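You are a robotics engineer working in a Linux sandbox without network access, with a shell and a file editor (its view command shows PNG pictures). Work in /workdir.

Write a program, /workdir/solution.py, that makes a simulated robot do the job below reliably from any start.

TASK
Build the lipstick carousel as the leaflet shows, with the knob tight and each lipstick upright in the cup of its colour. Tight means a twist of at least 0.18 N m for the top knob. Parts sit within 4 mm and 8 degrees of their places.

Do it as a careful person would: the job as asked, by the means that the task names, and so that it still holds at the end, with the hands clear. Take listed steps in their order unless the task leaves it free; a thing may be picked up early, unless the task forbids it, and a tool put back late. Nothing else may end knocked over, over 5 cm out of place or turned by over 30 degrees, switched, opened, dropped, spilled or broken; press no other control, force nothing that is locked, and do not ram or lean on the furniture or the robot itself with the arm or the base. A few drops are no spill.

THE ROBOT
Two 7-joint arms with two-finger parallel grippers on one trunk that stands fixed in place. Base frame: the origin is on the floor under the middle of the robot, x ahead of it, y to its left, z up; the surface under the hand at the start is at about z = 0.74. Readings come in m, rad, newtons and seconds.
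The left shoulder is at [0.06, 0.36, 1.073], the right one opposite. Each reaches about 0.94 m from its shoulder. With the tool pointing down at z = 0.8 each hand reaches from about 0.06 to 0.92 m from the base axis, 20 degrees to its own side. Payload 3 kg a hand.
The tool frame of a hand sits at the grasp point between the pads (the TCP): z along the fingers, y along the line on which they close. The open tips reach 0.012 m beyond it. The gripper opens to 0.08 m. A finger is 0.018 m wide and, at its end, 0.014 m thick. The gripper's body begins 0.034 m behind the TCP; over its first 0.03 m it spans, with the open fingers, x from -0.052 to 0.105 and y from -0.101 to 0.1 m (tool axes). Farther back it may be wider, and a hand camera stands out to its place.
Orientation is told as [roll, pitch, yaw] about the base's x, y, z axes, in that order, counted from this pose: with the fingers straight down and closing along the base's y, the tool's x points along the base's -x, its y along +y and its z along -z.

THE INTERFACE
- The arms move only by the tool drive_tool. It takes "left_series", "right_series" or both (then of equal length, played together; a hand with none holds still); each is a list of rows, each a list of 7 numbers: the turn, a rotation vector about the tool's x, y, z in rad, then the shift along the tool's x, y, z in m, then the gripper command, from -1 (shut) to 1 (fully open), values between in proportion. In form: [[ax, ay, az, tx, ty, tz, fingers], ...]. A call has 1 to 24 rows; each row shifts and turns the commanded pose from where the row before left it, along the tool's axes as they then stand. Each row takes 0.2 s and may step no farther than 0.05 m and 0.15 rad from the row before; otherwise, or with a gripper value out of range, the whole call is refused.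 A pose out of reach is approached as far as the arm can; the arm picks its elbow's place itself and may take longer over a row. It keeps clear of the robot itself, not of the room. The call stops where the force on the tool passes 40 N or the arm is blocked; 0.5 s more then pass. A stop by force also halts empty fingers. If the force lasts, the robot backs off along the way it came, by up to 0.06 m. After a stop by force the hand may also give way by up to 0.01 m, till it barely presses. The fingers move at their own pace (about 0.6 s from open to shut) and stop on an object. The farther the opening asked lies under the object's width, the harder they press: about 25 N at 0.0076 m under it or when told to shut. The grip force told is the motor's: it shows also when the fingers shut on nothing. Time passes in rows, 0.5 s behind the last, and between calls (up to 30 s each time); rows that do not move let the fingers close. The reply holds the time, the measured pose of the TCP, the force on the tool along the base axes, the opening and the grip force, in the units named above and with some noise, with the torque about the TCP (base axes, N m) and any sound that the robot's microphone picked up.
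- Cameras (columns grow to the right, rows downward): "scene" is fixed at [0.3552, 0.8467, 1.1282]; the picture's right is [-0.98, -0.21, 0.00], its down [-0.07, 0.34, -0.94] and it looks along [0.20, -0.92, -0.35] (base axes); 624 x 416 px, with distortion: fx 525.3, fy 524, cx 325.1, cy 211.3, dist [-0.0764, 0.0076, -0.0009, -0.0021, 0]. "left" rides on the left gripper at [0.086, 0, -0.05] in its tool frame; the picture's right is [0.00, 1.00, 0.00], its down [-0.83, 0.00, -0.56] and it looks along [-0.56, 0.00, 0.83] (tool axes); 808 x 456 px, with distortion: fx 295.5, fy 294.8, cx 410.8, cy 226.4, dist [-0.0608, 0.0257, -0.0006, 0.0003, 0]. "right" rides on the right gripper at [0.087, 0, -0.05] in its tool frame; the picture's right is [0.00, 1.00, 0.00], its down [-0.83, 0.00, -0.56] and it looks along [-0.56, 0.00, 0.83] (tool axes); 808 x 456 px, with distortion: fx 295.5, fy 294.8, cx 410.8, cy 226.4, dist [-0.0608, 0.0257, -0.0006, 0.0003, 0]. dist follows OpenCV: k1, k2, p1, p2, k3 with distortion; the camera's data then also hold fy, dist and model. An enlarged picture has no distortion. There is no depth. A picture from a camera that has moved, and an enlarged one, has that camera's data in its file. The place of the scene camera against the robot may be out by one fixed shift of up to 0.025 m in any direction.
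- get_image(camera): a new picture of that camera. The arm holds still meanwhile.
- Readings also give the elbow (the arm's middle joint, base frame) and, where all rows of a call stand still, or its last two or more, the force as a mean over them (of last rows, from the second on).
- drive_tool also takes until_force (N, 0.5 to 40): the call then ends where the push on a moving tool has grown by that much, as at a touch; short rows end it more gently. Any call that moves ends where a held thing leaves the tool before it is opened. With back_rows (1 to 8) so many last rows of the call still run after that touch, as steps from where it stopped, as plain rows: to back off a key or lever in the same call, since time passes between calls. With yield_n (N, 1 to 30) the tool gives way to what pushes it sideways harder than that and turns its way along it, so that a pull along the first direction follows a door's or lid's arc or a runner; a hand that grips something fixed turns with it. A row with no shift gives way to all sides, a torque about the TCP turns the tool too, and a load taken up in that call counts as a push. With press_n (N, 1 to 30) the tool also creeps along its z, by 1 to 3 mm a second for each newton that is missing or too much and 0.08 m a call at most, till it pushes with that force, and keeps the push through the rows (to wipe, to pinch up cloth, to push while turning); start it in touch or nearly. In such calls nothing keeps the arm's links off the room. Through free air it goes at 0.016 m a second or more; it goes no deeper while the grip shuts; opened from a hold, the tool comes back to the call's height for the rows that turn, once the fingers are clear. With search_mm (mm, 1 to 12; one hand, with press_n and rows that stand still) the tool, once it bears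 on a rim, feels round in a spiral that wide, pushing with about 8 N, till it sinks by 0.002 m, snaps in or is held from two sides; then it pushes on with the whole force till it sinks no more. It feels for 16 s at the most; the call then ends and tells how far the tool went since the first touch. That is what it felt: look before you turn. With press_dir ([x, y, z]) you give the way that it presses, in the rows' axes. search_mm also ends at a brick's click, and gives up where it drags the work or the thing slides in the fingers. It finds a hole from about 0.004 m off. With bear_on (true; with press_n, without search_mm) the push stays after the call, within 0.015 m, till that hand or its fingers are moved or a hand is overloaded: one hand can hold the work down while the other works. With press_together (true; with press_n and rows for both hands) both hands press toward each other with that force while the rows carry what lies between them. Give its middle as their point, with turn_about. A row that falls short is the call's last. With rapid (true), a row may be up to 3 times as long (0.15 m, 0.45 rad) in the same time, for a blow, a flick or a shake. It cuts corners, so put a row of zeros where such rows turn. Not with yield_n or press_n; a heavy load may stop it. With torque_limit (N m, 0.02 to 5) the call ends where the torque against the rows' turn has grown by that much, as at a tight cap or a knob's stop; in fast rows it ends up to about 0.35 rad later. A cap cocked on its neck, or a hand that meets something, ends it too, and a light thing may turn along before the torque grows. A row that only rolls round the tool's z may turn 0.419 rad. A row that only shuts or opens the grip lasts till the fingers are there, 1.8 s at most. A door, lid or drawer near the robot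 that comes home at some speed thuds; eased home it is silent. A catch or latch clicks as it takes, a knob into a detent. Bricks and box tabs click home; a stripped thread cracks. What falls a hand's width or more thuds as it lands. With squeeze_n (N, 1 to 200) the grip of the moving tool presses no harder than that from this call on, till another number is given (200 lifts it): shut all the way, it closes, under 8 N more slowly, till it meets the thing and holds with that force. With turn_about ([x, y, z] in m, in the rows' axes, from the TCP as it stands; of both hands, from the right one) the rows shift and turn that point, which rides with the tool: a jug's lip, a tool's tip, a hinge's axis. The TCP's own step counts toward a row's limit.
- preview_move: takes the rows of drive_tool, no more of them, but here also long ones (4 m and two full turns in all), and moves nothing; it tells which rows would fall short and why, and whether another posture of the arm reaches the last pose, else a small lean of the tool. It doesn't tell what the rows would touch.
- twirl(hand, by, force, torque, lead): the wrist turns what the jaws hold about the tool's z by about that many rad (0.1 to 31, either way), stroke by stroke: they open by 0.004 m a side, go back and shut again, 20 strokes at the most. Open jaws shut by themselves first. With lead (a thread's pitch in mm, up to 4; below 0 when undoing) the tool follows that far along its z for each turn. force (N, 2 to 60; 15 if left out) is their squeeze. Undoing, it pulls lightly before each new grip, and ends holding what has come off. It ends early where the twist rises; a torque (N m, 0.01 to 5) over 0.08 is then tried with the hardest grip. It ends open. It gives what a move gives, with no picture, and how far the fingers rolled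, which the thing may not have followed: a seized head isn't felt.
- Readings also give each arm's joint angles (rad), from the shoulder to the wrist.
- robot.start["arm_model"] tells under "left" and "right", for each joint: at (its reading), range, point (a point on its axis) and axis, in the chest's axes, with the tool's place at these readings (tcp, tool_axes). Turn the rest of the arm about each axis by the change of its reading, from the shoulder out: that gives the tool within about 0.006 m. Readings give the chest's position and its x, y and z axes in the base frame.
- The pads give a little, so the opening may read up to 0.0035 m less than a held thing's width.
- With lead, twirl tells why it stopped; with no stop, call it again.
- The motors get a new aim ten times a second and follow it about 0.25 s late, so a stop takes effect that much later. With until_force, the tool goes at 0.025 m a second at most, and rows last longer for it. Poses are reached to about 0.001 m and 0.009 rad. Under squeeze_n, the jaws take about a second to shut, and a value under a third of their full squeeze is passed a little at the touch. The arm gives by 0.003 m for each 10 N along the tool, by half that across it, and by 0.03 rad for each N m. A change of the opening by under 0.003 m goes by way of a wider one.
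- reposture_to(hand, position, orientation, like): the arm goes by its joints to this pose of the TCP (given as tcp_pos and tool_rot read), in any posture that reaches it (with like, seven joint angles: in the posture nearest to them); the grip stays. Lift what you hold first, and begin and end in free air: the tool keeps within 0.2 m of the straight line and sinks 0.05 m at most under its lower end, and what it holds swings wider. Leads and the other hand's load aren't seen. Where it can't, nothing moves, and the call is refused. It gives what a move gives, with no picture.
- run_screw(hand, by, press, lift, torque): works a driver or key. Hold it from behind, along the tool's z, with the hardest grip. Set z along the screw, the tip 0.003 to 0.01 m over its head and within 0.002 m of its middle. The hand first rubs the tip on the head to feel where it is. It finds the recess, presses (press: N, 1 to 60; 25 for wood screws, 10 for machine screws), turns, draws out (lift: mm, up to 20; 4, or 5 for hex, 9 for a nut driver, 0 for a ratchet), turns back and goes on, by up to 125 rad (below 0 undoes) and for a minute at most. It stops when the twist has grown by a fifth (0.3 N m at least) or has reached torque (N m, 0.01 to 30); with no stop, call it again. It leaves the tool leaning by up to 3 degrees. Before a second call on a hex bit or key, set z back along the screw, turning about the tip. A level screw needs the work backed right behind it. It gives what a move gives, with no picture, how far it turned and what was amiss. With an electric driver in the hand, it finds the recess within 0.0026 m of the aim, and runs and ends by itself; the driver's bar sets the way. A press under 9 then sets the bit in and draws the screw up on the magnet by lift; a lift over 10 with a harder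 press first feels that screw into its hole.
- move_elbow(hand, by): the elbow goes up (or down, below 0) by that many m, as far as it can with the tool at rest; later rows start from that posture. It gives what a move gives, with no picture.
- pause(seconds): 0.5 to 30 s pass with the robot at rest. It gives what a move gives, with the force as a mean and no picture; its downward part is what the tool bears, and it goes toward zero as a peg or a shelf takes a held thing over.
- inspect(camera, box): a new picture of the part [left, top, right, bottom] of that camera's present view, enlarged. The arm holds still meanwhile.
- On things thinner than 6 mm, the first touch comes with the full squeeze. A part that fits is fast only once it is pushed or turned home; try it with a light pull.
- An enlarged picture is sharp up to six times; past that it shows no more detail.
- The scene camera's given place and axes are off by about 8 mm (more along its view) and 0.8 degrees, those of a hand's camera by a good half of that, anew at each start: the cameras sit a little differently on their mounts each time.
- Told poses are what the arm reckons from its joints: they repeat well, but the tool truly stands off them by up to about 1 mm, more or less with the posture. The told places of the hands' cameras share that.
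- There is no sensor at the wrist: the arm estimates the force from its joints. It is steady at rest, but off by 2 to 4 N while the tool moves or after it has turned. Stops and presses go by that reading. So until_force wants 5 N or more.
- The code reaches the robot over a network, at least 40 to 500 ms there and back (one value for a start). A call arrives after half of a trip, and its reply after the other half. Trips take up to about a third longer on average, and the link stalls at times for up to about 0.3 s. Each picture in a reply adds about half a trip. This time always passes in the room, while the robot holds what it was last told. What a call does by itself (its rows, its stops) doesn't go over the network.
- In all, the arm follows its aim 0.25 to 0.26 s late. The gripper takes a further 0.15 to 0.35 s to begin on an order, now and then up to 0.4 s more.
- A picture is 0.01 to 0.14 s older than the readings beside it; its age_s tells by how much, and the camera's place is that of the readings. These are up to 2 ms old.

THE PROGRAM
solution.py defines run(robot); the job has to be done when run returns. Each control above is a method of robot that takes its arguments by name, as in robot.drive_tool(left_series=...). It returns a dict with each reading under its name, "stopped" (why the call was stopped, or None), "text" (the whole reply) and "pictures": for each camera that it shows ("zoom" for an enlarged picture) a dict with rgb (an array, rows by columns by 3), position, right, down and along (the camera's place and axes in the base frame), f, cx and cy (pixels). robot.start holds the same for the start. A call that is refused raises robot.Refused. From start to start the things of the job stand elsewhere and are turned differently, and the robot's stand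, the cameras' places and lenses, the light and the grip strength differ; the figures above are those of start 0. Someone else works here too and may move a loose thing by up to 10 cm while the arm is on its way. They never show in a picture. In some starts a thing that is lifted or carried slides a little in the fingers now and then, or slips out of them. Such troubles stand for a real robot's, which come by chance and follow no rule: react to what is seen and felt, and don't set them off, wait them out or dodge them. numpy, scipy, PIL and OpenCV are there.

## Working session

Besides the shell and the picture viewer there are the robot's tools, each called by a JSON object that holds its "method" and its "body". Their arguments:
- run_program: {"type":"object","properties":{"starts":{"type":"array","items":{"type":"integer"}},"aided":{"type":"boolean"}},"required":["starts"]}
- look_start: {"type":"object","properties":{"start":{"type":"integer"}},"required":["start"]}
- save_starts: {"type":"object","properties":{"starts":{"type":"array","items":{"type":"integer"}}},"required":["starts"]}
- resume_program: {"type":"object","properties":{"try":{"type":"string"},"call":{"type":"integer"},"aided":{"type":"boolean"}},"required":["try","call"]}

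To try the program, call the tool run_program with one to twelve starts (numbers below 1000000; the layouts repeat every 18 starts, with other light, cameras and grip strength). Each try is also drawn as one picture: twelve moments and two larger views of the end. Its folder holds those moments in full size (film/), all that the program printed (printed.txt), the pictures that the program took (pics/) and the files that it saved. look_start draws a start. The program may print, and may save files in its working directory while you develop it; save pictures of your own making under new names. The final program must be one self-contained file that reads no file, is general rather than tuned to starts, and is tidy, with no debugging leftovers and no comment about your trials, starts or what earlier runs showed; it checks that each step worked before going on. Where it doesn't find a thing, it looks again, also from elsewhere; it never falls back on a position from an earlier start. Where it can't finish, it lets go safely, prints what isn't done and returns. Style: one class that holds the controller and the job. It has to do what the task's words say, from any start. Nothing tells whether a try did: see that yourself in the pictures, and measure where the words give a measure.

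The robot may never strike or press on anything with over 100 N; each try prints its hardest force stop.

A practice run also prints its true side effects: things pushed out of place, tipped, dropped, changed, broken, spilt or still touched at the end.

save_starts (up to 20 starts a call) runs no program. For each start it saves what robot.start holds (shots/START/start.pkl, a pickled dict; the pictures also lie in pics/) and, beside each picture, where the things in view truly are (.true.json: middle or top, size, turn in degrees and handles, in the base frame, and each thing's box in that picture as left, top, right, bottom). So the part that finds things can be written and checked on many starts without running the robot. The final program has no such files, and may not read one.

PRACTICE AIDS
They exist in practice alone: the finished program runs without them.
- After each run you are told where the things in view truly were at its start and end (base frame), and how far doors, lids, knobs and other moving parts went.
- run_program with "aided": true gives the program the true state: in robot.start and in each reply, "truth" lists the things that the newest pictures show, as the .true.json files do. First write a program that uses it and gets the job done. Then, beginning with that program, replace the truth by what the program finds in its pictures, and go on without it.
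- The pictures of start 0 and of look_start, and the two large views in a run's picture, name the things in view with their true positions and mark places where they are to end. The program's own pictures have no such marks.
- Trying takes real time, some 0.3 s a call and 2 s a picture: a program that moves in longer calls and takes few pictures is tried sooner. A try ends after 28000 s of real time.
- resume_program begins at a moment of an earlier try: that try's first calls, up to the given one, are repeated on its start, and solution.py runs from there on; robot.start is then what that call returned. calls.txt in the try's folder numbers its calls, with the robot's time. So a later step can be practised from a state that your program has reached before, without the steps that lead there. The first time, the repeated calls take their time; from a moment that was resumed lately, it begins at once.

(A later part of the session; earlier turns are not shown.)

{"method": "run_program", "body": {"starts": [1,2,3,6,7,8,9,10,12,13], "aided": true}}

```text
start 1: the simulator could not run this start; take another

start 2: the program ran to its end; ended at 1313 s after 619 calls; force stops 0; side effects: none; picture: runs/018_start2/film.png
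truly, at the start (base frame, m): carousel base middle [0.468, 0.11, 0.822], turned 83.0 degrees; divider middle [0.393, -0.23, 0.766], turned -90.0 degrees; divider middle [0.431, -0.23, 0.766], turned -90.0 degrees; divider middle [0.469, -0.23, 0.766], turned -90.0 degrees; divider middle [0.507, -0.23, 0.766], turned -90.0 degrees; new red lipstick middle [0.32, -0.307, 0.776], turned 102.0 degrees; new orange lipstick middle [0.389, 0.24, 0.776], turned -22.0 degrees; new beige lipstick middle [0.542, -0.354, 0.776], turned -119.0 degrees; new pink lipstick middle [0.622, 0.012, 0.776], turned -98.0 degrees; new purple lipstick middle [0.617, 0.239, 0.776], turned 80.0 degrees; new brown lipstick middle [0.368, 0.035, 0.776], turned -108.0 degrees; thrust bearing middle [0.557, 0.254, 0.744], turned -99.0 degrees; large pink turntable middle [0.466, 0.428, 0.768], turned -92.0 degrees; spacer sleeve middle [0.327, 0.396, 0.751], turned -55.0 degrees; thrust bearing middle [0.364, 0.102, 0.744], turned 90.0 degrees; small cream turntable middle [0.468, -0.113, 0.766], turned -101.0 degrees
truly, at the end (base frame, m): carousel base middle [0.469, 0.113, 0.822], turned 78.0 degrees; divider middle [0.493, 0.071, 0.791], turned -61.0 degrees; divider middle [0.448, 0.153, 0.791], turned 119.0 degrees; divider middle [0.512, 0.136, 0.791], turned 29.0 degrees; divider middle [0.429, 0.09, 0.791], turned -151.0 degrees; new red lipstick middle [0.433, 0.091, 0.883], turned 102.0 degrees; new orange lipstick middle [0.469, 0.07, 0.883], turned -18.0 degrees; new beige lipstick middle [0.507, 0.091, 0.883], turned -164.0 degrees; new pink lipstick middle [0.507, 0.134, 0.883], turned -68.0 degrees; new purple lipstick middle [0.47, 0.155, 0.883], turned 45.0 degrees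; new brown lipstick middle [0.433, 0.134, 0.883], turned -141.0 degrees; thrust bearing middle [0.469, 0.113, 0.839], turned -93.0 degrees; large pink turntable middle [0.47, 0.113, 0.789], turned 119.0 degrees; spacer sleeve middle [0.469, 0.113, 0.823], turned -80.0 degrees; small cream turntable middle [0.47, 0.113, 0.864], turned -150.0 degrees; black collar middle [0.47, 0.113, 0.891], turned -30.0 degrees
Trying again: the fingers do not get down beside the bearing
Trying again: the bearing does not go into its place
Trying again: the small turntable does not sit in the fingers
The knob is tight at 0.41 N m.
The carousel is built.

start 3: the program ran to its end; ended at 1174 s after 523 calls; force stops 0; side effects: none; picture: runs/018_start3/film.png
truly, at the start (base frame, m): carousel base middle [0.638, 0.095, 0.822], turned 114.0 degrees; divider middle [0.543, -0.23, 0.766], turned -90.0 degrees; divider middle [0.581, -0.23, 0.766], turned -90.0 degrees; divider middle [0.619, -0.23, 0.766], turned -90.0 degrees; divider middle [0.657, -0.23, 0.766], turned -90.0 degrees; new red lipstick middle [0.796, -0.152, 0.776], turned -96.0 degrees; new orange lipstick middle [0.464, -0.05, 0.776], turned 55.0 degrees; new beige lipstick middle [0.656, -0.318, 0.776], turned 126.0 degrees; new pink lipstick middle [0.488, 0.085, 0.776], turned -13.0 degrees; new purple lipstick middle [0.819, -0.344, 0.776], turned -144.0 degrees; new brown lipstick middle [0.779, -0.076, 0.776], turned -1.0 degrees; thrust bearing middle [0.483, 0.228, 0.744], turned 151.0 degrees; large pink turntable middle [0.603, 0.431, 0.768], turned -89.0 degrees; spacer sleeve middle [0.79, 0.414, 0.751], turned -88.0 degrees; thrust bearing middle [0.491, 0.147, 0.744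], turned -100.0 degrees; small cream turntable middle [0.638, -0.11, 0.766], turned -112.0 degrees
truly, at the end (base frame, m): carousel base middle [0.64, 0.094, 0.822], turned 107.0 degrees; divider middle [0.599, 0.069, 0.791], turned -148.0 degrees; divider middle [0.681, 0.118, 0.791], turned 31.0 degrees; divider middle [0.665, 0.053, 0.791], turned -58.0 degrees; divider middle [0.616, 0.134, 0.791], turned 121.0 degrees; new red lipstick middle [0.603, 0.071, 0.883], turned -99.0 degrees; new orange lipstick middle [0.642, 0.051, 0.883], turned 87.0 degrees; new beige lipstick middle [0.678, 0.074, 0.883], turned 78.0 degrees; new pink lipstick middle [0.677, 0.117, 0.883], turned -1.0 degrees; new purple lipstick middle [0.639, 0.137, 0.883], turned -71.0 degrees; new brown lipstick middle [0.602, 0.114, 0.883], turned -29.0 degrees; thrust bearing middle [0.64, 0.094, 0.762], turned 148.0 degrees; large pink turntable middle [0.64, 0.093, 0.789], turned 121.0 degrees; spacer sleeve middle [0.64, 0.094, 0.823], turned -141.0 degrees; thrust bearing middle [0.64, 0.094, 0.839], turned -106.0 degrees; small cream turntable middle [0.64, 0.094, 0.864], turned -148.0 degrees
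The knob is tight at 0.36 N m.
The carousel is built.

start 6: the program did not end by itself; ended at 50 s after 26 calls; force stops 0; side effects: none; picture: runs/018_start6/film.png
truly, at the start (base frame, m): carousel base middle [0.602, -0.045, 0.822], turned -13.0 degrees; divider middle [0.435, -0.473, 0.766], turned -84.0 degrees; divider middle [0.473, -0.469, 0.766], turned -84.0 degrees; divider middle [0.511, -0.465, 0.766], turned -84.0 degrees; divider middle [0.549, -0.46, 0.766], turned -84.0 degrees; new red lipstick middle [0.557, -0.312, 0.781], turned 180.0 degrees; new orange lipstick middle [0.546, -0.192, 0.776], turned 78.0 degrees; new beige lipstick middle [0.728, -0.41, 0.776], turned 28.0 degrees; new pink lipstick middle [0.579, -0.15, 0.776], turned -140.0 degrees; new purple lipstick middle [0.75, -0.361, 0.776], turned 112.0 degrees; new brown lipstick middle [0.68, -0.184, 0.776], turned -43.0 degrees; thrust bearing middle [0.366, 0.118, 0.744], turned -36.0 degrees; large pink turntable middle [0.505, 0.23, 0.768], turned -90.0 degrees; spacer sleeve middle [0.39, 0.036, 0.751], turned 133.0 degrees; thrust bearing middle [0.45, -0.118, 0.744], turned -123.0 degrees; small cream turntable middle [0.462, -0.347, 0.766], turned -64.0 degrees
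truly, at the end (base frame, m): carousel base middle [0.602, -0.045, 0.822], turned -13.0 degrees; divider middle [0.435, -0.473, 0.766], turned -84.0 degrees; divider middle [0.473, -0.469, 0.766], turned -84.0 degrees; divider middle [0.511, -0.465, 0.766], turned -84.0 degrees; divider middle [0.549, -0.46, 0.766], turned -84.0 degrees; new red lipstick middle [0.557, -0.312, 0.781], turned 180.0 degrees; new orange lipstick middle [0.546, -0.192, 0.776], turned 78.0 degrees; new beige lipstick middle [0.728, -0.41, 0.776], turned 28.0 degrees; new pink lipstick middle [0.579, -0.15, 0.776], turned -140.0 degrees; new purple lipstick middle [0.75, -0.361, 0.776], turned 112.0 degrees; new brown lipstick middle [0.68, -0.184, 0.776], turned -43.0 degrees; thrust bearing middle [0.366, 0.118, 0.744], turned -36.0 degrees; large pink turntable middle [0.505, 0.23, 0.768], turned -90.0 degrees; spacer sleeve middle [0.39, 0.036, 0.751], turned 133.0 degrees; thrust bearing middle [0.45, -0.118, 0.744], turned -123.0 degrees; small cream turntable middle [0.462, -0.347, 0.766], turned -64.0 degrees

start 7: the simulator could not run this start; take another

start 8: the program did not end by itself; ended at 42 s after 26 calls; force stops 0; side effects: none; picture: runs/018_start8/film.png
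truly, at the start (base frame, m): carousel base middle [0.586, -0.082, 0.822], turned 87.0 degrees; divider middle [0.443, -0.43, 0.766], turned -90.0 degrees; divider middle [0.481, -0.43, 0.766], turned -90.0 degrees; divider middle [0.519, -0.43, 0.766], turned -90.0 degrees; divider middle [0.557, -0.43, 0.766], turned -90.0 degrees; new red lipstick middle [0.386, -0.452, 0.776], turned -134.0 degrees; new orange lipstick middle [0.402, -0.541, 0.776], turned 155.0 degrees; new beige lipstick middle [0.673, -0.277, 0.776], turned 90.0 degrees; new pink lipstick middle [0.552, -0.512, 0.776], turned -147.0 degrees; new purple lipstick middle [0.361, -0.311, 0.776], turned 26.0 degrees; new brown lipstick middle [0.406, -0.124, 0.776], turned 154.0 degrees; thrust bearing middle [0.392, -0.068, 0.744], turned -114.0 degrees; large pink turntable middle [0.493, 0.28, 0.768], turned -98.0 degrees; spacer sleeve middle [0.482, -0.156, 0.751], turned -25.0 degrees; thrust bearing middle [0.758, 0.177, 0.744], turned 140.0 degrees; small cream turntable middle [0.483, -0.308, 0.766], turned -70.0 degrees
truly, at the end (base frame, m): carousel base middle [0.586, -0.082, 0.822], turned 87.0 degrees; divider middle [0.443, -0.43, 0.766], turned -90.0 degrees; divider middle [0.481, -0.43, 0.766], turned -90.0 degrees; divider middle [0.519, -0.43, 0.766], turned -90.0 degrees; divider middle [0.557, -0.43, 0.766], turned -90.0 degrees; new red lipstick middle [0.386, -0.452, 0.776], turned -134.0 degrees; new orange lipstick middle [0.402, -0.541, 0.776], turned 155.0 degrees; new beige lipstick middle [0.673, -0.277, 0.776], turned 90.0 degrees; new pink lipstick middle [0.552, -0.512, 0.776], turned -147.0 degrees; new purple lipstick middle [0.361, -0.311, 0.776],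 turned 26.0 degrees; new brown lipstick middle [0.406, -0.124, 0.776], turned 154.0 degrees; thrust bearing middle [0.392, -0.068, 0.744], turned -114.0 degrees; large pink turntable middle [0.493, 0.28, 0.768], turned -98.0 degrees; spacer sleeve middle [0.482, -0.156, 0.751], turned -25.0 degrees; thrust bearing middle [0.758, 0.177, 0.744], turned 140.0 degrees; small cream turntable middle [0.483, -0.308, 0.766], turned -70.0 degrees

start 9: the program did not end by itself; ended at 47 s after 26 calls; force stops 0; side effects: none; picture: runs/018_start9/film.png
truly, at the start (base frame, m): carousel base middle [0.569, -0.022, 0.822], turned 163.0 degrees; divider middle [0.599, -0.407, 0.766], turned -90.0 degrees; divider middle [0.637, -0.407, 0.766], turned -90.0 degrees; divider middle [0.675, -0.406, 0.766], turned -90.0 degrees; divider middle [0.713, -0.406, 0.766], turned -90.0 degrees; new red lipstick middle [0.821, -0.144, 0.776], turned 168.0 degrees; new orange lipstick middle [0.59, -0.13, 0.776], turned -174.0 degrees; new beige lipstick middle [0.533, -0.375, 0.776], turned 133.0 degrees; new pink lipstick middle [0.698, -0.111, 0.776], turned -3.0 degrees; new purple lipstick middle [0.755, -0.098, 0.776], turned 107.0 degrees; new brown lipstick middle [0.689, -0.041, 0.776], turned 75.0 degrees; thrust bearing middle [0.69, 0.061, 0.744], turned -28.0 degrees; large pink turntable middle [0.656, 0.29, 0.768], turned -91.0 degrees; spacer sleeve middle [0.558, 0.086, 0.751], turned 94.0 degrees; thrust bearing middle [0.791, -0.031, 0.744], turned -67.0 degrees; small cream turntable middle [0.638, -0.285, 0.766], turned -70.0 degrees
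truly, at the end (base frame, m): carousel base middle [0.569, -0.022, 0.822], turned 163.0 degrees; divider middle [0.599, -0.407, 0.766], turned -90.0 degrees; divider middle [0.637, -0.407, 0.766], turned -90.0 degrees; divider middle [0.675, -0.406, 0.766], turned -90.0 degrees; divider middle [0.713, -0.406, 0.766], turned -90.0 degrees; new red lipstick middle [0.821, -0.144, 0.776], turned 168.0 degrees; new orange lipstick middle [0.59, -0.13, 0.776], turned -174.0 degrees; new beige lipstick middle [0.533, -0.375, 0.776], turned 133.0 degrees; new pink lipstick middle [0.698, -0.111, 0.776], turned -3.0 degrees; new purple lipstick middle [0.755, -0.098, 0.776], turned 107.0 degrees; new brown lipstick middle [0.689, -0.041, 0.776], turned 75.0 degrees; thrust bearing middle [0.69, 0.061, 0.744], turned -28.0 degrees; large pink turntable middle [0.656, 0.29, 0.768], turned -91.0 degrees; spacer sleeve middle [0.558, 0.086, 0.751], turned 94.0 degrees; thrust bearing middle [0.791, -0.031, 0.744], turned -67.0 degrees; small cream turntable middle [0.638, -0.285, 0.766], turned -70.0 degrees

start 10: the simulator could not run this start; take another

start 12: the simulator could not run this start; take another

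start 13: the simulator could not run this start; take another
```

```bash
cd /workdir; free -m; cat /sys/fs/cgroup/memory.max /sys/fs/cgroup/memory.events /sys/fs/cgroup/memory.peak 2>/dev/null; df -h /workdir | tail -1; ls runs | grep 018; ls -la runs/018_start6 runs/018_start2; tail -3 runs/018_start6/log.txt; cat runs/018_start6/printed.txt; cat dev/d1.py
```

```text
               total        used        free      shared  buff/cache   available
Mem:            3984         364        3652          13         184        3620
Swap:              0           0           0
/dev/vda        252G  2.4G   79G   3% /
018_start1
018_start10
018_start12
018_start13
018_start2
018_start3
018_start6
018_start7
018_start8
018_start9
runs/018_start2:
total 1536
drwxr-xr-x  4 agent agent    4096 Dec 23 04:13 .
drwxr-xr-x 50 agent agent    4096 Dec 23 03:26 ..
-rw-r--r--  1 agent agent   13802 Jan  1  1970 calls.txt
drwxr-xr-x  2 agent agent    4096 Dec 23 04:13 film
-rw-r--r--  1 agent agent 1392704 Jan  1  1970 film.png
-rw-r--r--  1 agent agent   52992 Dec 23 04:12 log.txt
drwxr-xr-x  2 agent agent   12288 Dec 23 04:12 pics
-rw-r--r--  1 agent agent     230 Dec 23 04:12 printed.txt
-rw-r--r--  1 agent agent   69935 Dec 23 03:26 solution.py

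runs/018_start6:
total 1404
drwxr-xr-x  4 agent agent    4096 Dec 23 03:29 .
drwxr-xr-x 50 agent agent    4096 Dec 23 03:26 ..
-rw-r--r--  1 agent agent     520 Jan  1  1970 calls.txt
drwxr-xr-x  2 agent agent    4096 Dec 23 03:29 film
-rw-r--r--  1 agent agent 1338840 Jan  1  1970 film.png
-rw-r--r--  1 agent agent     653 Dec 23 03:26 log.txt
drwxr-xr-x  2 agent agent    4096 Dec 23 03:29 pics
-rw-r--r--  1 agent agent       0 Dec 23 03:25 printed.txt
-rw-r--r--  1 agent agent   69935 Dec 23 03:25 solution.py
22 bias right [-0.1  0.5  0.1] [-0.9 -0.4  0.1]
24 bias right [-0.2 -0.3  0.2] [-0.2 -0.1 -0.1]
26 bias right [ 0.1 -0.1 -0.2] [ 0.5  0.  -0.9]
from util import *
def one(f):
    arms,V,TR=load(f); t0=time.time(); log=[]
    sol.DEBUG=lambda o,m: log.append((o,0,m))
    for a in arms.values(): a.table_tone=table_tone([v for v in V if v.arm is a])
    A=list(arms.values())
    T=[Record(name=n,shape=MODELS[n],pose=None) for n in list(MODELS)+['bearing']+['divider']*3]
    known=lambda:[t for t in T if t.pose is not None]
    G=lambda *k:[t for t in T if any(x in t.name for x in k) and t.pose is None]
    sl=lambda t:[.005,.005,.0003 if t.name=='base' else .003,0,0,.05 if t.shape.period else 0]
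    search(G('base','turntable'),V,known(),spread=0.015,least=0.05)
    T[1].pose[2,3]=TABLE
    fit(known(),V,known(),[sl(t) for t in known()],0.015,A)
    for t in known(): t.pose=None
    first=''; log.clear(); t1=time.time()
    search(G('leaflet'),V,known(),spread=0.05)
    for g in (('base','turntable'),('divider','lipstick'),('bearing','sleeve','washer','knob')): search(G(*g),V,known())
    out=f"{num(f)} {t1-t0:.0f}s {time.time()-t1:.0f}s [{first}] "
    for n in MODELS:
        acc=[o.score for o,g,m in log if o.name==n and any(o.pose is t.pose for t in T)]; rej=[o.score for o,g,m in log if o.name==n and not any(o.pose is t.pose for t in T)]
        out+=f"{n[:3]} {min(acc+[9])*100:.0f}/{max(rej+[0])*100:.0f} "
    for t in T:
        if t.pose is None: out+=f"\n   MISSING {t.name}"
    for r in TR:
        c=[t for t in known() if t.name==r.name]
        if c:
            t=min(c,key=lambda t:norm(t.pose[:3,3]-r.pose[:3,3])); e=(t.pose[:3,3]-r.pose[:3,3])*1000; y=wrapped(yaw_of(t.pose)-yaw_of(r.pose),t.shape.period) if t.shape.period else 0
            if norm(e)>3.5 or abs(y)>0.03: out+=f"\n   OFF {t.name} {e} {y:.3f}"
    print(out,flush=True)
    return f,(arms,[(t.name,t.pose) for t in T])
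if __name__=='__main__':
    from multiprocessing import Pool
    F=[f for f in FILES if len(sys.argv)<2 or str(num(f)) in sys.argv]
    r=dict(Pool(2).map(one,F,1))
    if len(sys.argv)<2: pickle.dump(r,open('my/det.pkl','wb'))
```

```bash
cd /workdir && cat > dev/lg.sh <<'EOF'
#!/bin/sh
# compact log view: dev/lg.sh RUN [extra exclusions]
grep -v -E "bias|settle|survey|watcher| track |${2:-zzzz}" /workdir/runs/$1/log.txt | sed 's/stopped in row/STOP/g; s/ (\(left\|right\) hand): the force on the tool changed by as much as was asked; the commanded pose now lies on the row.s line, as far along as the tool got/ force/; s/ (\(left\|right\) hand): the torque grew by the amount asked; the commanded pose is now the measured one/ torque/; s/TEXT drive_tool/T/; s/  */ /g' | cut -c1-230
EOF
chmod +x dev/lg.sh; dev/lg.sh 018_start2 " pick | error " | head -230
```

```text
26 arms (([ 3.2 -5.8 -6.3] [1.8 7.6 4.5] [ 0.3 -0.7 0.5]) ([-4. -0.2 -5.1] [-1.7 -1. -5. ] [-0. 0.1 -0.2]))
26 == bearing 55.6 right 4.6 0.0536 (0.4777 0.99) 0
34 lower [-0.5 -0.2 -0.1] None (1.4 1.2 -0.1)
35 held [-0.6 -0.1 13.4] 0.04 31.4 (0.5 1.6 -0.2)
39 in hand [0.5 0.1 0.1] [-0.2 -2.8 -0. ]
39 load bearing [0.4681 0.1090 0.9218] 0.56/0.74/0.68 0.70/0.22/0.58 err [-0.9 -0. 0.3] tilt 0
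43 lower [ 0.2 -0.3 0.3] None (1.8 0.2 -0.5)
44 T 99.1 heard: thud
47 seat [0.2338 -0.2719 0.7043] [ 0.5 -0.3 0. ]
47 seat bearing [0.4671 0.1099 0.7577] 0.81/0.79/0.70 0.71/0.33/0.73 err [-0.9 -0.1 0.2] tilt 0
47 == large turntable 101.5 left 3.4 0.044 (0.3319 -0.4061) 2.107e-08
57 lower [ 0.4 -0.4 0.2] None (-0.2 -0.1 -0.3)
58 held [ 0.2 0.1 41.2] 0.0303 32.1 (0.2 0.3 0.3)
62 in hand [-0. -0.3 -0.6] [-0. 2.1 0.4]
62 load large turntable [0.4666 0.1094 0.9235] 45.3 0.71/0.82/0.66 0.63/0.80/0.39 err [-0.4 0.4 0.5] tilt 0 yaw 0.3
65 lower [ 0.1 0.4 -0.2] None (0 -3 -1.1)
69 seat [-0.2 0.4 0.9] [-0.4 0.3 19.9]
69 seat large turntable [0.4672 0.1100 0.7666] 46.1 0.80/0.94/0.73 0.77/0.88/0.80 err [0.2 0. 0.6] tilt 0 yaw 0.1
69 == divider 154.7 right 2 0.012 (0.3055 -0.5736) 0.1047
79 lower [-0.8 -0.9 0.9] None (0.4 1.1 -1.6)
80 held [-17. -0.3 38.2] 0.0033 31.8 (1.1 1.7 -1.3)
84 in hand [-0.4 0.1 -0.2] [3.1 3.6 2.7]
84 load divider [0.4344 0.0768 0.8302] 46.2 0.70/0.50/0.30 0.61/0.52/0.65 err [-0.7 0.9 -0.8] tilt 0 yaw 0.2
86 lower [0.7138 -0.0258 1.2893] None (1.7 -0.5 0.6)
88 swing None (-0.6 -1.6 -3.8)
91 seat [-0.7 0. 0. ] [ 1.8 -0.9 16.9]
91 seat divider [0.4993 0.0743 0.7707] 133.5 0.83/0.50/0.62 0.87/0.18/0.49 err [-0.6 0.3 0.7] tilt 0 yaw 0.5
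91 == divider 204.7 right 1.8 0.018 (0.3457 -0.5246) 0
101 lower [-0.2 -0.5 -0.4] None (-0.2 1.5 1.3)
102 held [-20.4 -0.4 35.2] 0.0037 33.1 (-0.4 2.2 0.6)
106 in hand [-0.2 -0.3 -1.9] [4.4 3.8 1.8]
106 load divider [0.4344 0.0778 0.8340] 42.3 0.70/0.50/0.36 0.57/0.53/0.63 err [-0.7 -0.1 2. ] tilt 0 yaw 0.3
109 lower [0.2 0.7 1.4] None (0.7 0.3 2.8)
111 swing None (-0.9 -1.9 -2.8)
114 seat [-0.7 0.1 -0. ] [-0.7 -2.9 9.6]
114 seat divider [0.4963 0.0719 0.7706] 128.3 0.82/0.50/0.62 0.86/0.33/0.49 err [-0.7 -0.2 0.6] tilt 0 yaw 0.3
114 == divider 255.6 right 0.7 0.018 (0.2756 -0.4648) 0
123 lower [-0.2 -0.1 -0.1] None (-0.1 0.8 -1.4)
124 held [-20.1 -0. 35.4] 0.0033 31.4 (0.7 0.9 -1.3)
128 in hand [-0.8 0.3 -0.7] [ 4.7 0.3 -6.7]
128 load divider [0.4313 0.0817 0.8309] 38.0 0.64/0.50/0.35 0.65/0.54/0.64 err [-0.8 0.7 0.9] tilt 0 yaw 0.0
130 lower [-0.6 -0.5 0.3] None (-0.2 -0.7 0.5)
132 swing None (-1.3 -4.3 -3.4)
135 seat [-0.6 0. -0. ] [-1.1 0.2 13.2]
135 seat divider [0.4947 0.0705 0.7709] 125.1 0.84/0.50/0.62 0.83/0.42/0.49 err [-0.3 0.5 0.9] tilt 0 yaw 0.1
135 == divider 302.4 right 1.1 0.018 (0.3814 -0.544) 0
143 lower [-0.1 0.2 0.5] None (0.3 -0.6 -0.5)
144 held [-19.8 0.2 36. ] 0.0033 31.8 (0.6 -0.5 -0.7)
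148 in hand [ 0.1 0.5 -0.8] [2.3 4.8 8.7]
148 load divider [0.4279 0.0836 0.8311] 34.2 0.68/0.50/0.31 0.65/0.53/0.64 err [-1.1 0.7 0.1] tilt 0 yaw 0.2
153 lower [0.9 0.7 0.6] None (-1.1 -0.7 -0.8)
157 seat [ 0.5 0. -0.2] [11.8 -0.5 15.5]
157 seat divider [0.4288 0.0845 0.7705] 35.1 0.83/0.50/0.57 0.75/0.29/0.50 err [-1. 0.3 0.5] tilt 0 yaw 1.1
157 == sleeve 347.2 left 3.7 0.0376 (0.2102 -0.0402) 0
165 lower [-0.5 -0.6 0.1] None (-0.2 -1.2 -0.4)
166 held [-0.1 0.8 18.1] 0.0241 31.9 (-0.5 -1.1 -0.5)
170 in hand [-0.6 0.5 0.6] [ 2. 3.3 -0. ]
170 load sleeve [0.4679 0.1110 0.9221] 0.62/0.75/0.65 0.71/0.73/0.45 err [-0.1 -0. 0.1] tilt 0
175 lower [-0.1 -0.1 0.1] None (-0.4 0.3 1.1)
179 seat [-0.3 -0.1 0.4] [ 0.2 -0.3 -0. ]
179 seat sleeve [0.4673 0.1098 0.8132] 0.66/0.52/0.55 0.58/0.64/0.55 err [ 0.3 -0.2 1.2] tilt 0
179 == bearing 397.2 left 4 0.0536 (0.4345 -1.345) 0
185 T 414.2 STOP 5 force
185 lower [-0.4 0.8 7. ] STOP 5 force (0 -0.4 1.1)
185 SETBACK the fingers do not get down beside the bearing ((0.0533 [0.5562 0.2551 0.7614]) (0.0799 [0.4675 -0.2692 1.0296])) 414.2
192 found bearing [0.5563 0.2537 0.7402] 0.49/0.90/0.82 0.64/0.88/0.82 0.73/0.89/0.82 err [-0.7 -0.3 0.7] tilt 0
192 == bearing 427.7 left 6 0.0536 (0.4129 0.5492) 0.3491
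201 lower [-0.1 -0.1 0.5] None (0.8 -0.2 -1)
202 held [ 5.6 0.1 15.3] 0.0392 31.9 (1.8 0 -0.7)
206 in hand [2.8 2.9 1.8] [-1.9 21.4 -0. ]
206 load bearing [0.4699 0.1133 0.9204] 0.12/0.78/0.75 0.71/0.64/0.61 err [-0. 4.2 -2.1] tilt 1
211 T 472.5 STOP 5 force
211 lower [-0.1 0.5 48.4] STOP 5 force (-0.3 1.3 1.5)
214 in hand [ 0.2 0.5 -0.4] [-6.9 10. -0. ]
214 load bearing [0.4681 0.1085 0.9214] 0.15/0.61/0.74 0.76/0.64/0.61 err [ 0.1 4.4 -1.1] tilt 0
219 T 485.2 STOP 5 force
219 lower [ 0.8 1.4 45.7] STOP 5 force (0.7 2.1 -1.1)
222 in hand [ 0.9 0.4 -0.1] [-4.7 0.5 -0. ]
222 load bearing [0.4672 0.1094 0.9222] 0.13/0.63/0.75 0.75/0.64/0.60 err [ 0.2 5.4 -1.3] tilt 1
225 T 494.1 STOP 5 force
225 lower [ 0. 0. 46.7] STOP 5 force (0.4 0.5 0)
228 in hand [ 0.3 0.3 -0.2] [-4. 14.3 -0. ]
228 load bearing [0.4677 0.1098 0.9223] 0.14/0.63/0.76 0.75/0.64/0.60 err [-0.2 5.7 -1.2] tilt 0
230 T 501.2 STOP 5 force
230 lower [ 0.2 -0.7 46.8] STOP 5 force (1.3 0.8 -0.5)
233 in hand [ 0.2 -0.4 0.1] [-4.4 11.8 -0. ]
233 load bearing [0.4678 0.1097 0.9218] 0.15/0.64/0.76 0.75/0.63/0.61 err [-0.1 5.7 -1.7] tilt 1
238 T 514.3 STOP 5 force
238 lower [ 0.7 0.8 47.7] STOP 5 force (0.5 1.2 -0.5)
241 in hand [ 0.2 0.6 -0.3] [ 0.4 -1.1 -0. ]
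241 load bearing [0.4675 0.1090 0.9212] 0.15/0.63/0.76 0.76/0.65/0.61 err [ 0.5 6. -1.3] tilt 1
243 T 521.2 STOP 4 force
243 lower [-0.2 0.2 46.8] STOP 4 force (-0.5 0.5 0.7)
246 in hand [ 1.5 0.9 -0.1] [-1.1 6.3 0. ]
246 load bearing [0.4680 0.1103 0.9215] 0.13/0.50/0.75 0.76/0.67/0.61 err [-0. 7.3 -2. ] tilt 0
248 T 528.4 STOP 5 force
248 lower [-0. 0.1 46.7] STOP 5 force (0.3 0.5 0.7)
249 SETBACK the bearing does not go into its place ((0.0389 [0.4666 0.1034 0.9421]) (0.0799 [0.4674 -0.2693 1.0297])) 531
252 lower [-0.1 -0.3 -0.3] None (0.6 0.5 -2.1)
260 found bearing [0.5525 0.2464 0.7401] 0.57/0.78/0.82 0.74/0.83/0.82 0.72/0.83/0.82 err [-0.5 0.4 0.6] tilt 0
260 == bearing 553.9 left 6.6 0.0536 (0.4059 0.445) 0.3491
269 lower [-0. 0.4 0.2] None (0.2 0.2 0.3)
270 held [ 5.3 -0.1 15.3] 0.0389 32 (0.2 0.2 0.4)
274 in hand [-0.9 -0.6 0.8] [-3.1 -1. -0. ]
274 load bearing [0.4683 0.1078 0.9214] 0.48/0.10/0.66 0.73/0.70/0.62 err [-0.7 -1.2 0.9] tilt 0
276 lower [-0.3 -0.1 0. ] None (0.4 -0.5 -0.4)
280 seat [-0.2 0.5 0.5] [-0.3 -0.1 -0. ]
280 seat bearing [0.4670 0.1103 0.8353] 0.61/0.48/0.70 0.65/0.52/0.73 err [-1. 1.3 77.8] tilt 0
280 == small turntable 602.3 right 0.5 0.038 (0.397 -0.4028) 0
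290 lower [ 0.1 0. -0.5] None (0.3 -0.2 -0.2)
291 held [ 0. 0.1 38.1] 0.0244 32.3 (-0.2 0.1 0)
293 T 631.3 STOP 8 (right hand): the held thing left the tool; the commanded pose is now the measured one
294 SETBACK the small turntable does not sit in the fingers ((0.0799 [0.4688 0.4897 1.0322]) (0.01 [0.4670 -0.1074 0.9678])) 633.4
301 found small turntable [0.4683 -0.1120 0.7448] -96.3 0.69/0.86/0.82 0.79/0.86/0.82 0.79/0.83/0.82 err [-0.7 -0. -0.2] tilt 0 yaw -0.3
301 == small turntable 647.2 right 0.5 0.038 (0.3982 -0.478) 0
313 lower [-0.7 -0.3 -0.2] None (-0.7 0.3 1.6)
314 held [-0.2 -0.8 38.5] 0.0244 32.1 (-1.4 -0.5 0.9)
318 in hand [-0.2 0.5 -0.1] [-1.8 -1.2 -1.7]
318 load small turntable [0.4668 0.1098 0.9233] -146.0 0.63/0.68/0.51 0.75/0.73/0.36 err [-1.2 0.8 0.3] tilt 0 yaw 0.0
320 lower [-0.1 0.2 0.7] None (0.6 2.5 -1.6)
324 seat [-0.1 0.1 0.8] [ 0.5 1.1 -1.9]
324 seat small turntable [0.4672 0.1103 0.8435] -146.0 0.74/0.83/0.79 0.73/0.84/0.62 err [-0.9 0.3 0.5] tilt 0 yaw 0.0
324 == washer 692.7 left 1.6 0.0436 (0.2858 -0.1835) 0
332 lower [-0.2 0.3 -0.4] None (-0.2 -0.3 -1.3)
333 held [ 0. 0.2 13.2] 0.03 31.9 (-1 0.2 -0.7)
337 in hand [ 0.3 0.5 -0.4] [-0.3 2.9 0. ]
337 load washer [0.4673 0.1102 0.9218] 0.57/0.78/0.66 0.66/0.66/0.55
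339 lower [0.2 0.4 0.4] None (0.4 1 0.1)
343 seat [0.2 0.2 0.1] [ 0.2 -0.1 -0. ]
343 seat washer [0.4673 0.1102 0.8872] 0.71/0.62/0.69 0.80/0.65/0.62
343 == knob 733.7 right 1.9 0.04 (0.6495 -2.023) 0
355 lower [-0.3 0.6 -0.4] None (-1.3 0.3 0.2)
356 held [-0.1 0.7 13.7] 0.0255 32.6 (-1.1 1 -0.5)
361 in hand [0.4 1. 0.1] [1.2 5.3 0. ]
361 load knob [0.4669 0.1105 0.9233] 0.52/0.78/0.43 0.71/0.85/0.32
364 T 786.6 STOP 4 force
364 lower [-0.3 -0.3 1.1] STOP 4 force (-2.2 1.5 1.3)
368 seat [-0.1 -0.5 -0.9] [ 0.1 -0.3 0. ]
368 seat knob [0.4675 0.1108 0.9008] 0.77/0.76/0.55 0.62/0.79/0.84
380 stroke -1.9 1.8 [0.4671 0.1109 0.9108] 0.0248 (-6.7 5.8 11.6) (0.976 0.419 -0.124 1.939 0.063 0.78 0.96)
382 twist -0.06 820.8 ((carousel (0.469 0.111 0.822) 82))
390 stroke -1.9 1.8 [0.4682 0.1110 0.9091] 0.0252 (-5.8 3.4 12.6) (0.922 0.422 -0.07 1.93 0.045 0.791 0.965)
392 twist 0.06 842.7 ((carousel (0.469 0.111 0.822) 82))
399 stroke -1.9 1.8 [0.4690 0.1110 0.9113] 0.0263 (-3.1 1.7 15.2) (0.881 0.421 -0.03 1.927 0.021 0.792 0.983)
401 twist 0 862.8 ((carousel (0.469 0.111 0.822) 82))
409 stroke -1.9 1.8 [0.4685 0.1109 0.9090] 0.0248 (-2.1 3.9 12) (0.862 0.421 -0.005 1.934 0 0.784 0.997)
411 twist -0.01 885.1 ((carousel (0.469 0.111 0.822) 82))
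419 stroke -1.9 1.8 [0.4691 0.1106 0.9120] 0.0255 (-0.6 3.6 15.1) (0.838 0.415 0.019 1.934 -0.016 0.784 1.007)
421 twist 0 906.5 ((carousel (0.469 0.111 0.822) 82))
429 stroke -1.9 1.8 [0.4690 0.1106 0.9114] 0.0263 (-1.8 2.5 13) (0.801 0.415 0.056 1.936 -0.037 0.78 1.023)
431 twist -0.01 928.5 ((carousel (0.469 0.111 0.822) 82))
436 stroke -1.9 1.8 [0.4689 0.1105 0.9105] 0.0244 (-4.1 4.3 12.7) (0.778 0.421 0.08 1.929 -0.045 0.792 1.028)
438 twist 0 944.8 ((carousel (0.469 0.111 0.822) 82))
446 stroke -1.9 1.8 [0.4692 0.1105 0.9103] 0.0255 (-4.8 0.3 13.9) (0.757 0.422 0.101 1.929 -0.058 0.791 1.03)
448 twist 0.06 966.1 ((carousel (0.469 0.111 0.822) 82))
455 stroke -1.9 1.8 [0.4700 0.1106 0.9109] 0.0263 (-2 2 14.8) (0.744 0.422 0.117 1.932 -0.056 0.787 1.023)
457 twist 0.06 986.6 ((carousel (0.469 0.111 0.822) 82))
464 stroke -1.9 1.8 [0.4693 0.1105 0.9105] 0.0248 (-3.7 4.9 13.6) (0.744 0.422 0.119 1.93 -0.073 0.791 1.04)
466 twist 0.06 1006 ((carousel (0.469 0.11 0.822) 82))
472 T 1021 STOP 8 torque
473 stroke -1.9 -0.3 [0.4697 0.1116 0.9081] 0.0263 (-2.8 -2 11.9) (0.419 0.473 0.466 1.922 -0.284 0.805 -0.874)
475 twist 0.17 1026 ((carousel (0.47 0.113 0.822) 78))
479 stroke -0.3 0.1 [0.4690 0.1108 0.9090] 0.0248 (-1.5 -1.4 13.5) (0.473 0.454 0.407 1.932 -0.237 0.792 -0.532)
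481 twist 0.41 1037 ((carousel (0.469 0.113 0.822) 78))
484 seat [-1.1 -0.5 -1.6] [-0. -0.2 -0. ]
484 seat knob [0.4688 0.1140 0.8935] 0.75/0.69/0.37 0.70/0.77/0.74
484 == red lipstick 1040 right 0.1 0.0325 (0.1865 0.02674) 0
493 lower [-0. -0.1 0.4] None (1 -0.5 0.4)
494 held [-0.2 0. 67.4] 0.0181 31.8 (1.8 0.5 0.2)
498 in hand [-0.6 -0.1 0.5] [ 3.1 -2.4 -0. ]
498 load red lipstick [0.4309 0.0926 0.8871] 0.68/0.84/0.59 0.75/0.62/0.43 err [-0.3 0.6 0.1] tilt 0
503 lower [ 0.5 -0.9 0.2] None (1.6 0.2 0.4)
507 seat [ 0.1 -1. 0.2] [-12.3 5. -0. ]
507 seat red lipstick [0.4316 0.0906 0.8480] 0.74/0.91/0.61 0.69/0.68/0.55 err [-1.2 0.1 1. ] tilt 0
507 == orange lipstick 1086 left 0.1 0.0325 (0.2682 -0.000307) 0
517 lower [-0. -0.1 0.1] None (-0.7 -1 0.2)
518 held [ 0.4 0.1 67.2] 0.0181 32.3 (-0.7 -0.8 0.1)
522 in hand [-0.5 -0. 0.7] [ 1.3 14.5 -0. ]
522 load orange lipstick [0.4702 0.0695 0.8846] 0.62/0.73/0.56 0.64/0.70/0.44 err [-0.5 -0. 1.6] tilt 0
524 lower [-0. 0.1 0.2] None (-0.2 0.4 0)
528 seat [-0.3 0.1 0.4] [ 3.7 -5. -0. ]
528 seat orange lipstick [0.4688 0.0698 0.8482] 0.70/0.85/0.61 0.72/0.90/0.54 err [-0.4 0.7 1.2] tilt 0
528 == beige lipstick 1127 right 0.5 0.0325 (0.3976 0.01466) 0
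538 lower [-0.4 -0.4 -0.3] None (0.4 0.6 -0.3)
539 held [-0.8 -0.4 66.8] 0.0181 32.1 (0.3 0.5 0.4)
543 in hand [-0.6 -0.8 0.5] [10.4 -3.3 0. ]
543 load beige lipstick [0.5075 0.0901 0.8853] 0.59/0.63/0.59 0.64/0.58/0.44 err [-0.7 0.4 1.3] tilt 0
546 lower [ 0.7 0.3 -0. ] None (2.5 -0.9 -0.3)
550 seat [ 0.5 -0.2 0. ] [-4.4 -0.2 -0. ]
550 seat beige lipstick [0.5063 0.0913 0.8479] 0.62/0.86/0.62 0.56/0.91/0.54 err [-0.6 0.4 0.9] tilt 0
550 == pink lipstick 1173 right 0.2 0.0325 (0.5886 0.8479) 0
561 lower [-0.5 0.4 0.2] None (-1.3 0 -0.4)
562 held [-0.1 -0.8 67.4] 0.0181 31.9 (-2.1 -0.3 -0.2)
566 in hand [-1.4 0.3 5.3] [-0.7 -2.1 -0. ]
566 load pink lipstick [0.5067 0.1361 0.8811] 0.62/0.63/0.65 0.57/0.81/0.46 err [-0.4 0. 1.1] tilt 0
568 lower [ 0.6 -0.3 0.4] None (-0.5 -2.1 0.6)
572 seat [-0.1 -0.7 0.4] [-3.5 1.5 -0. ]
572 seat pink lipstick [0.5065 0.1339 0.8483] 0.73/0.82/0.61 0.62/0.94/0.54 err [-0.5 0.1 1.3] tilt 0
572 == purple lipstick 1215 left 0.1 0.0325 (0.485 -0.5629) 0
582 lower [-0.2 0.3 0.2] None (1.4 -0.3 1.7)
583 held [-0.2 0.2 67.3] 0.0181 32 (1.3 -1 1.9)
587 in hand [0.1 0.2 0. ] [-5.8 16.7 0. ]
587 load purple lipstick [0.4695 0.1560 0.8863] 0.71/0.85/0.56 0.61/0.50/0.19 err [-0.5 -0.6 1.3] tilt 0
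589 lower [-0.2 -0.3 0.7] None (0.6 -0.4 0.4)
593 seat [-0.5 0.4 0.6] [13.6 15.8 0. ]
593 seat purple lipstick [0.4687 0.1563 0.8483] 0.63/0.88/0.61 0.63/0.85/0.21 err [-1.1 0.5 1.3] tilt 0
593 == brown lipstick 1258 right 3.4 0.0325 (0.4167 0.8219) 0
605 lower [ 0.4 -0.1 0.3] None (0.7 2.4 -2.2)
606 held [-0. 0.6 67.3] 0.0181 32 (0.9 2.2 -1.6)
610 in hand [-0.2 0.1 0. ] [ 2.1 2.6 -0. ]
610 load brown lipstick [0.4323 0.1342 0.8868] 0.69/0.62/0.55 0.69/0.54/0.42 err [-0.5 0.1 0.8] tilt 0
614 lower [ 0.3 -0.3 0.4] None (-0.3 -0.1 -0.3)
618 seat [-0. -0. 0.3] [-6.3 11.9 -0. ]
618 seat brown lipstick [0.4318 0.1345 0.8481] 0.65/0.88/0.61 0.60/0.80/0.53 err [-0.7 0.5 1.1] tilt 0
```

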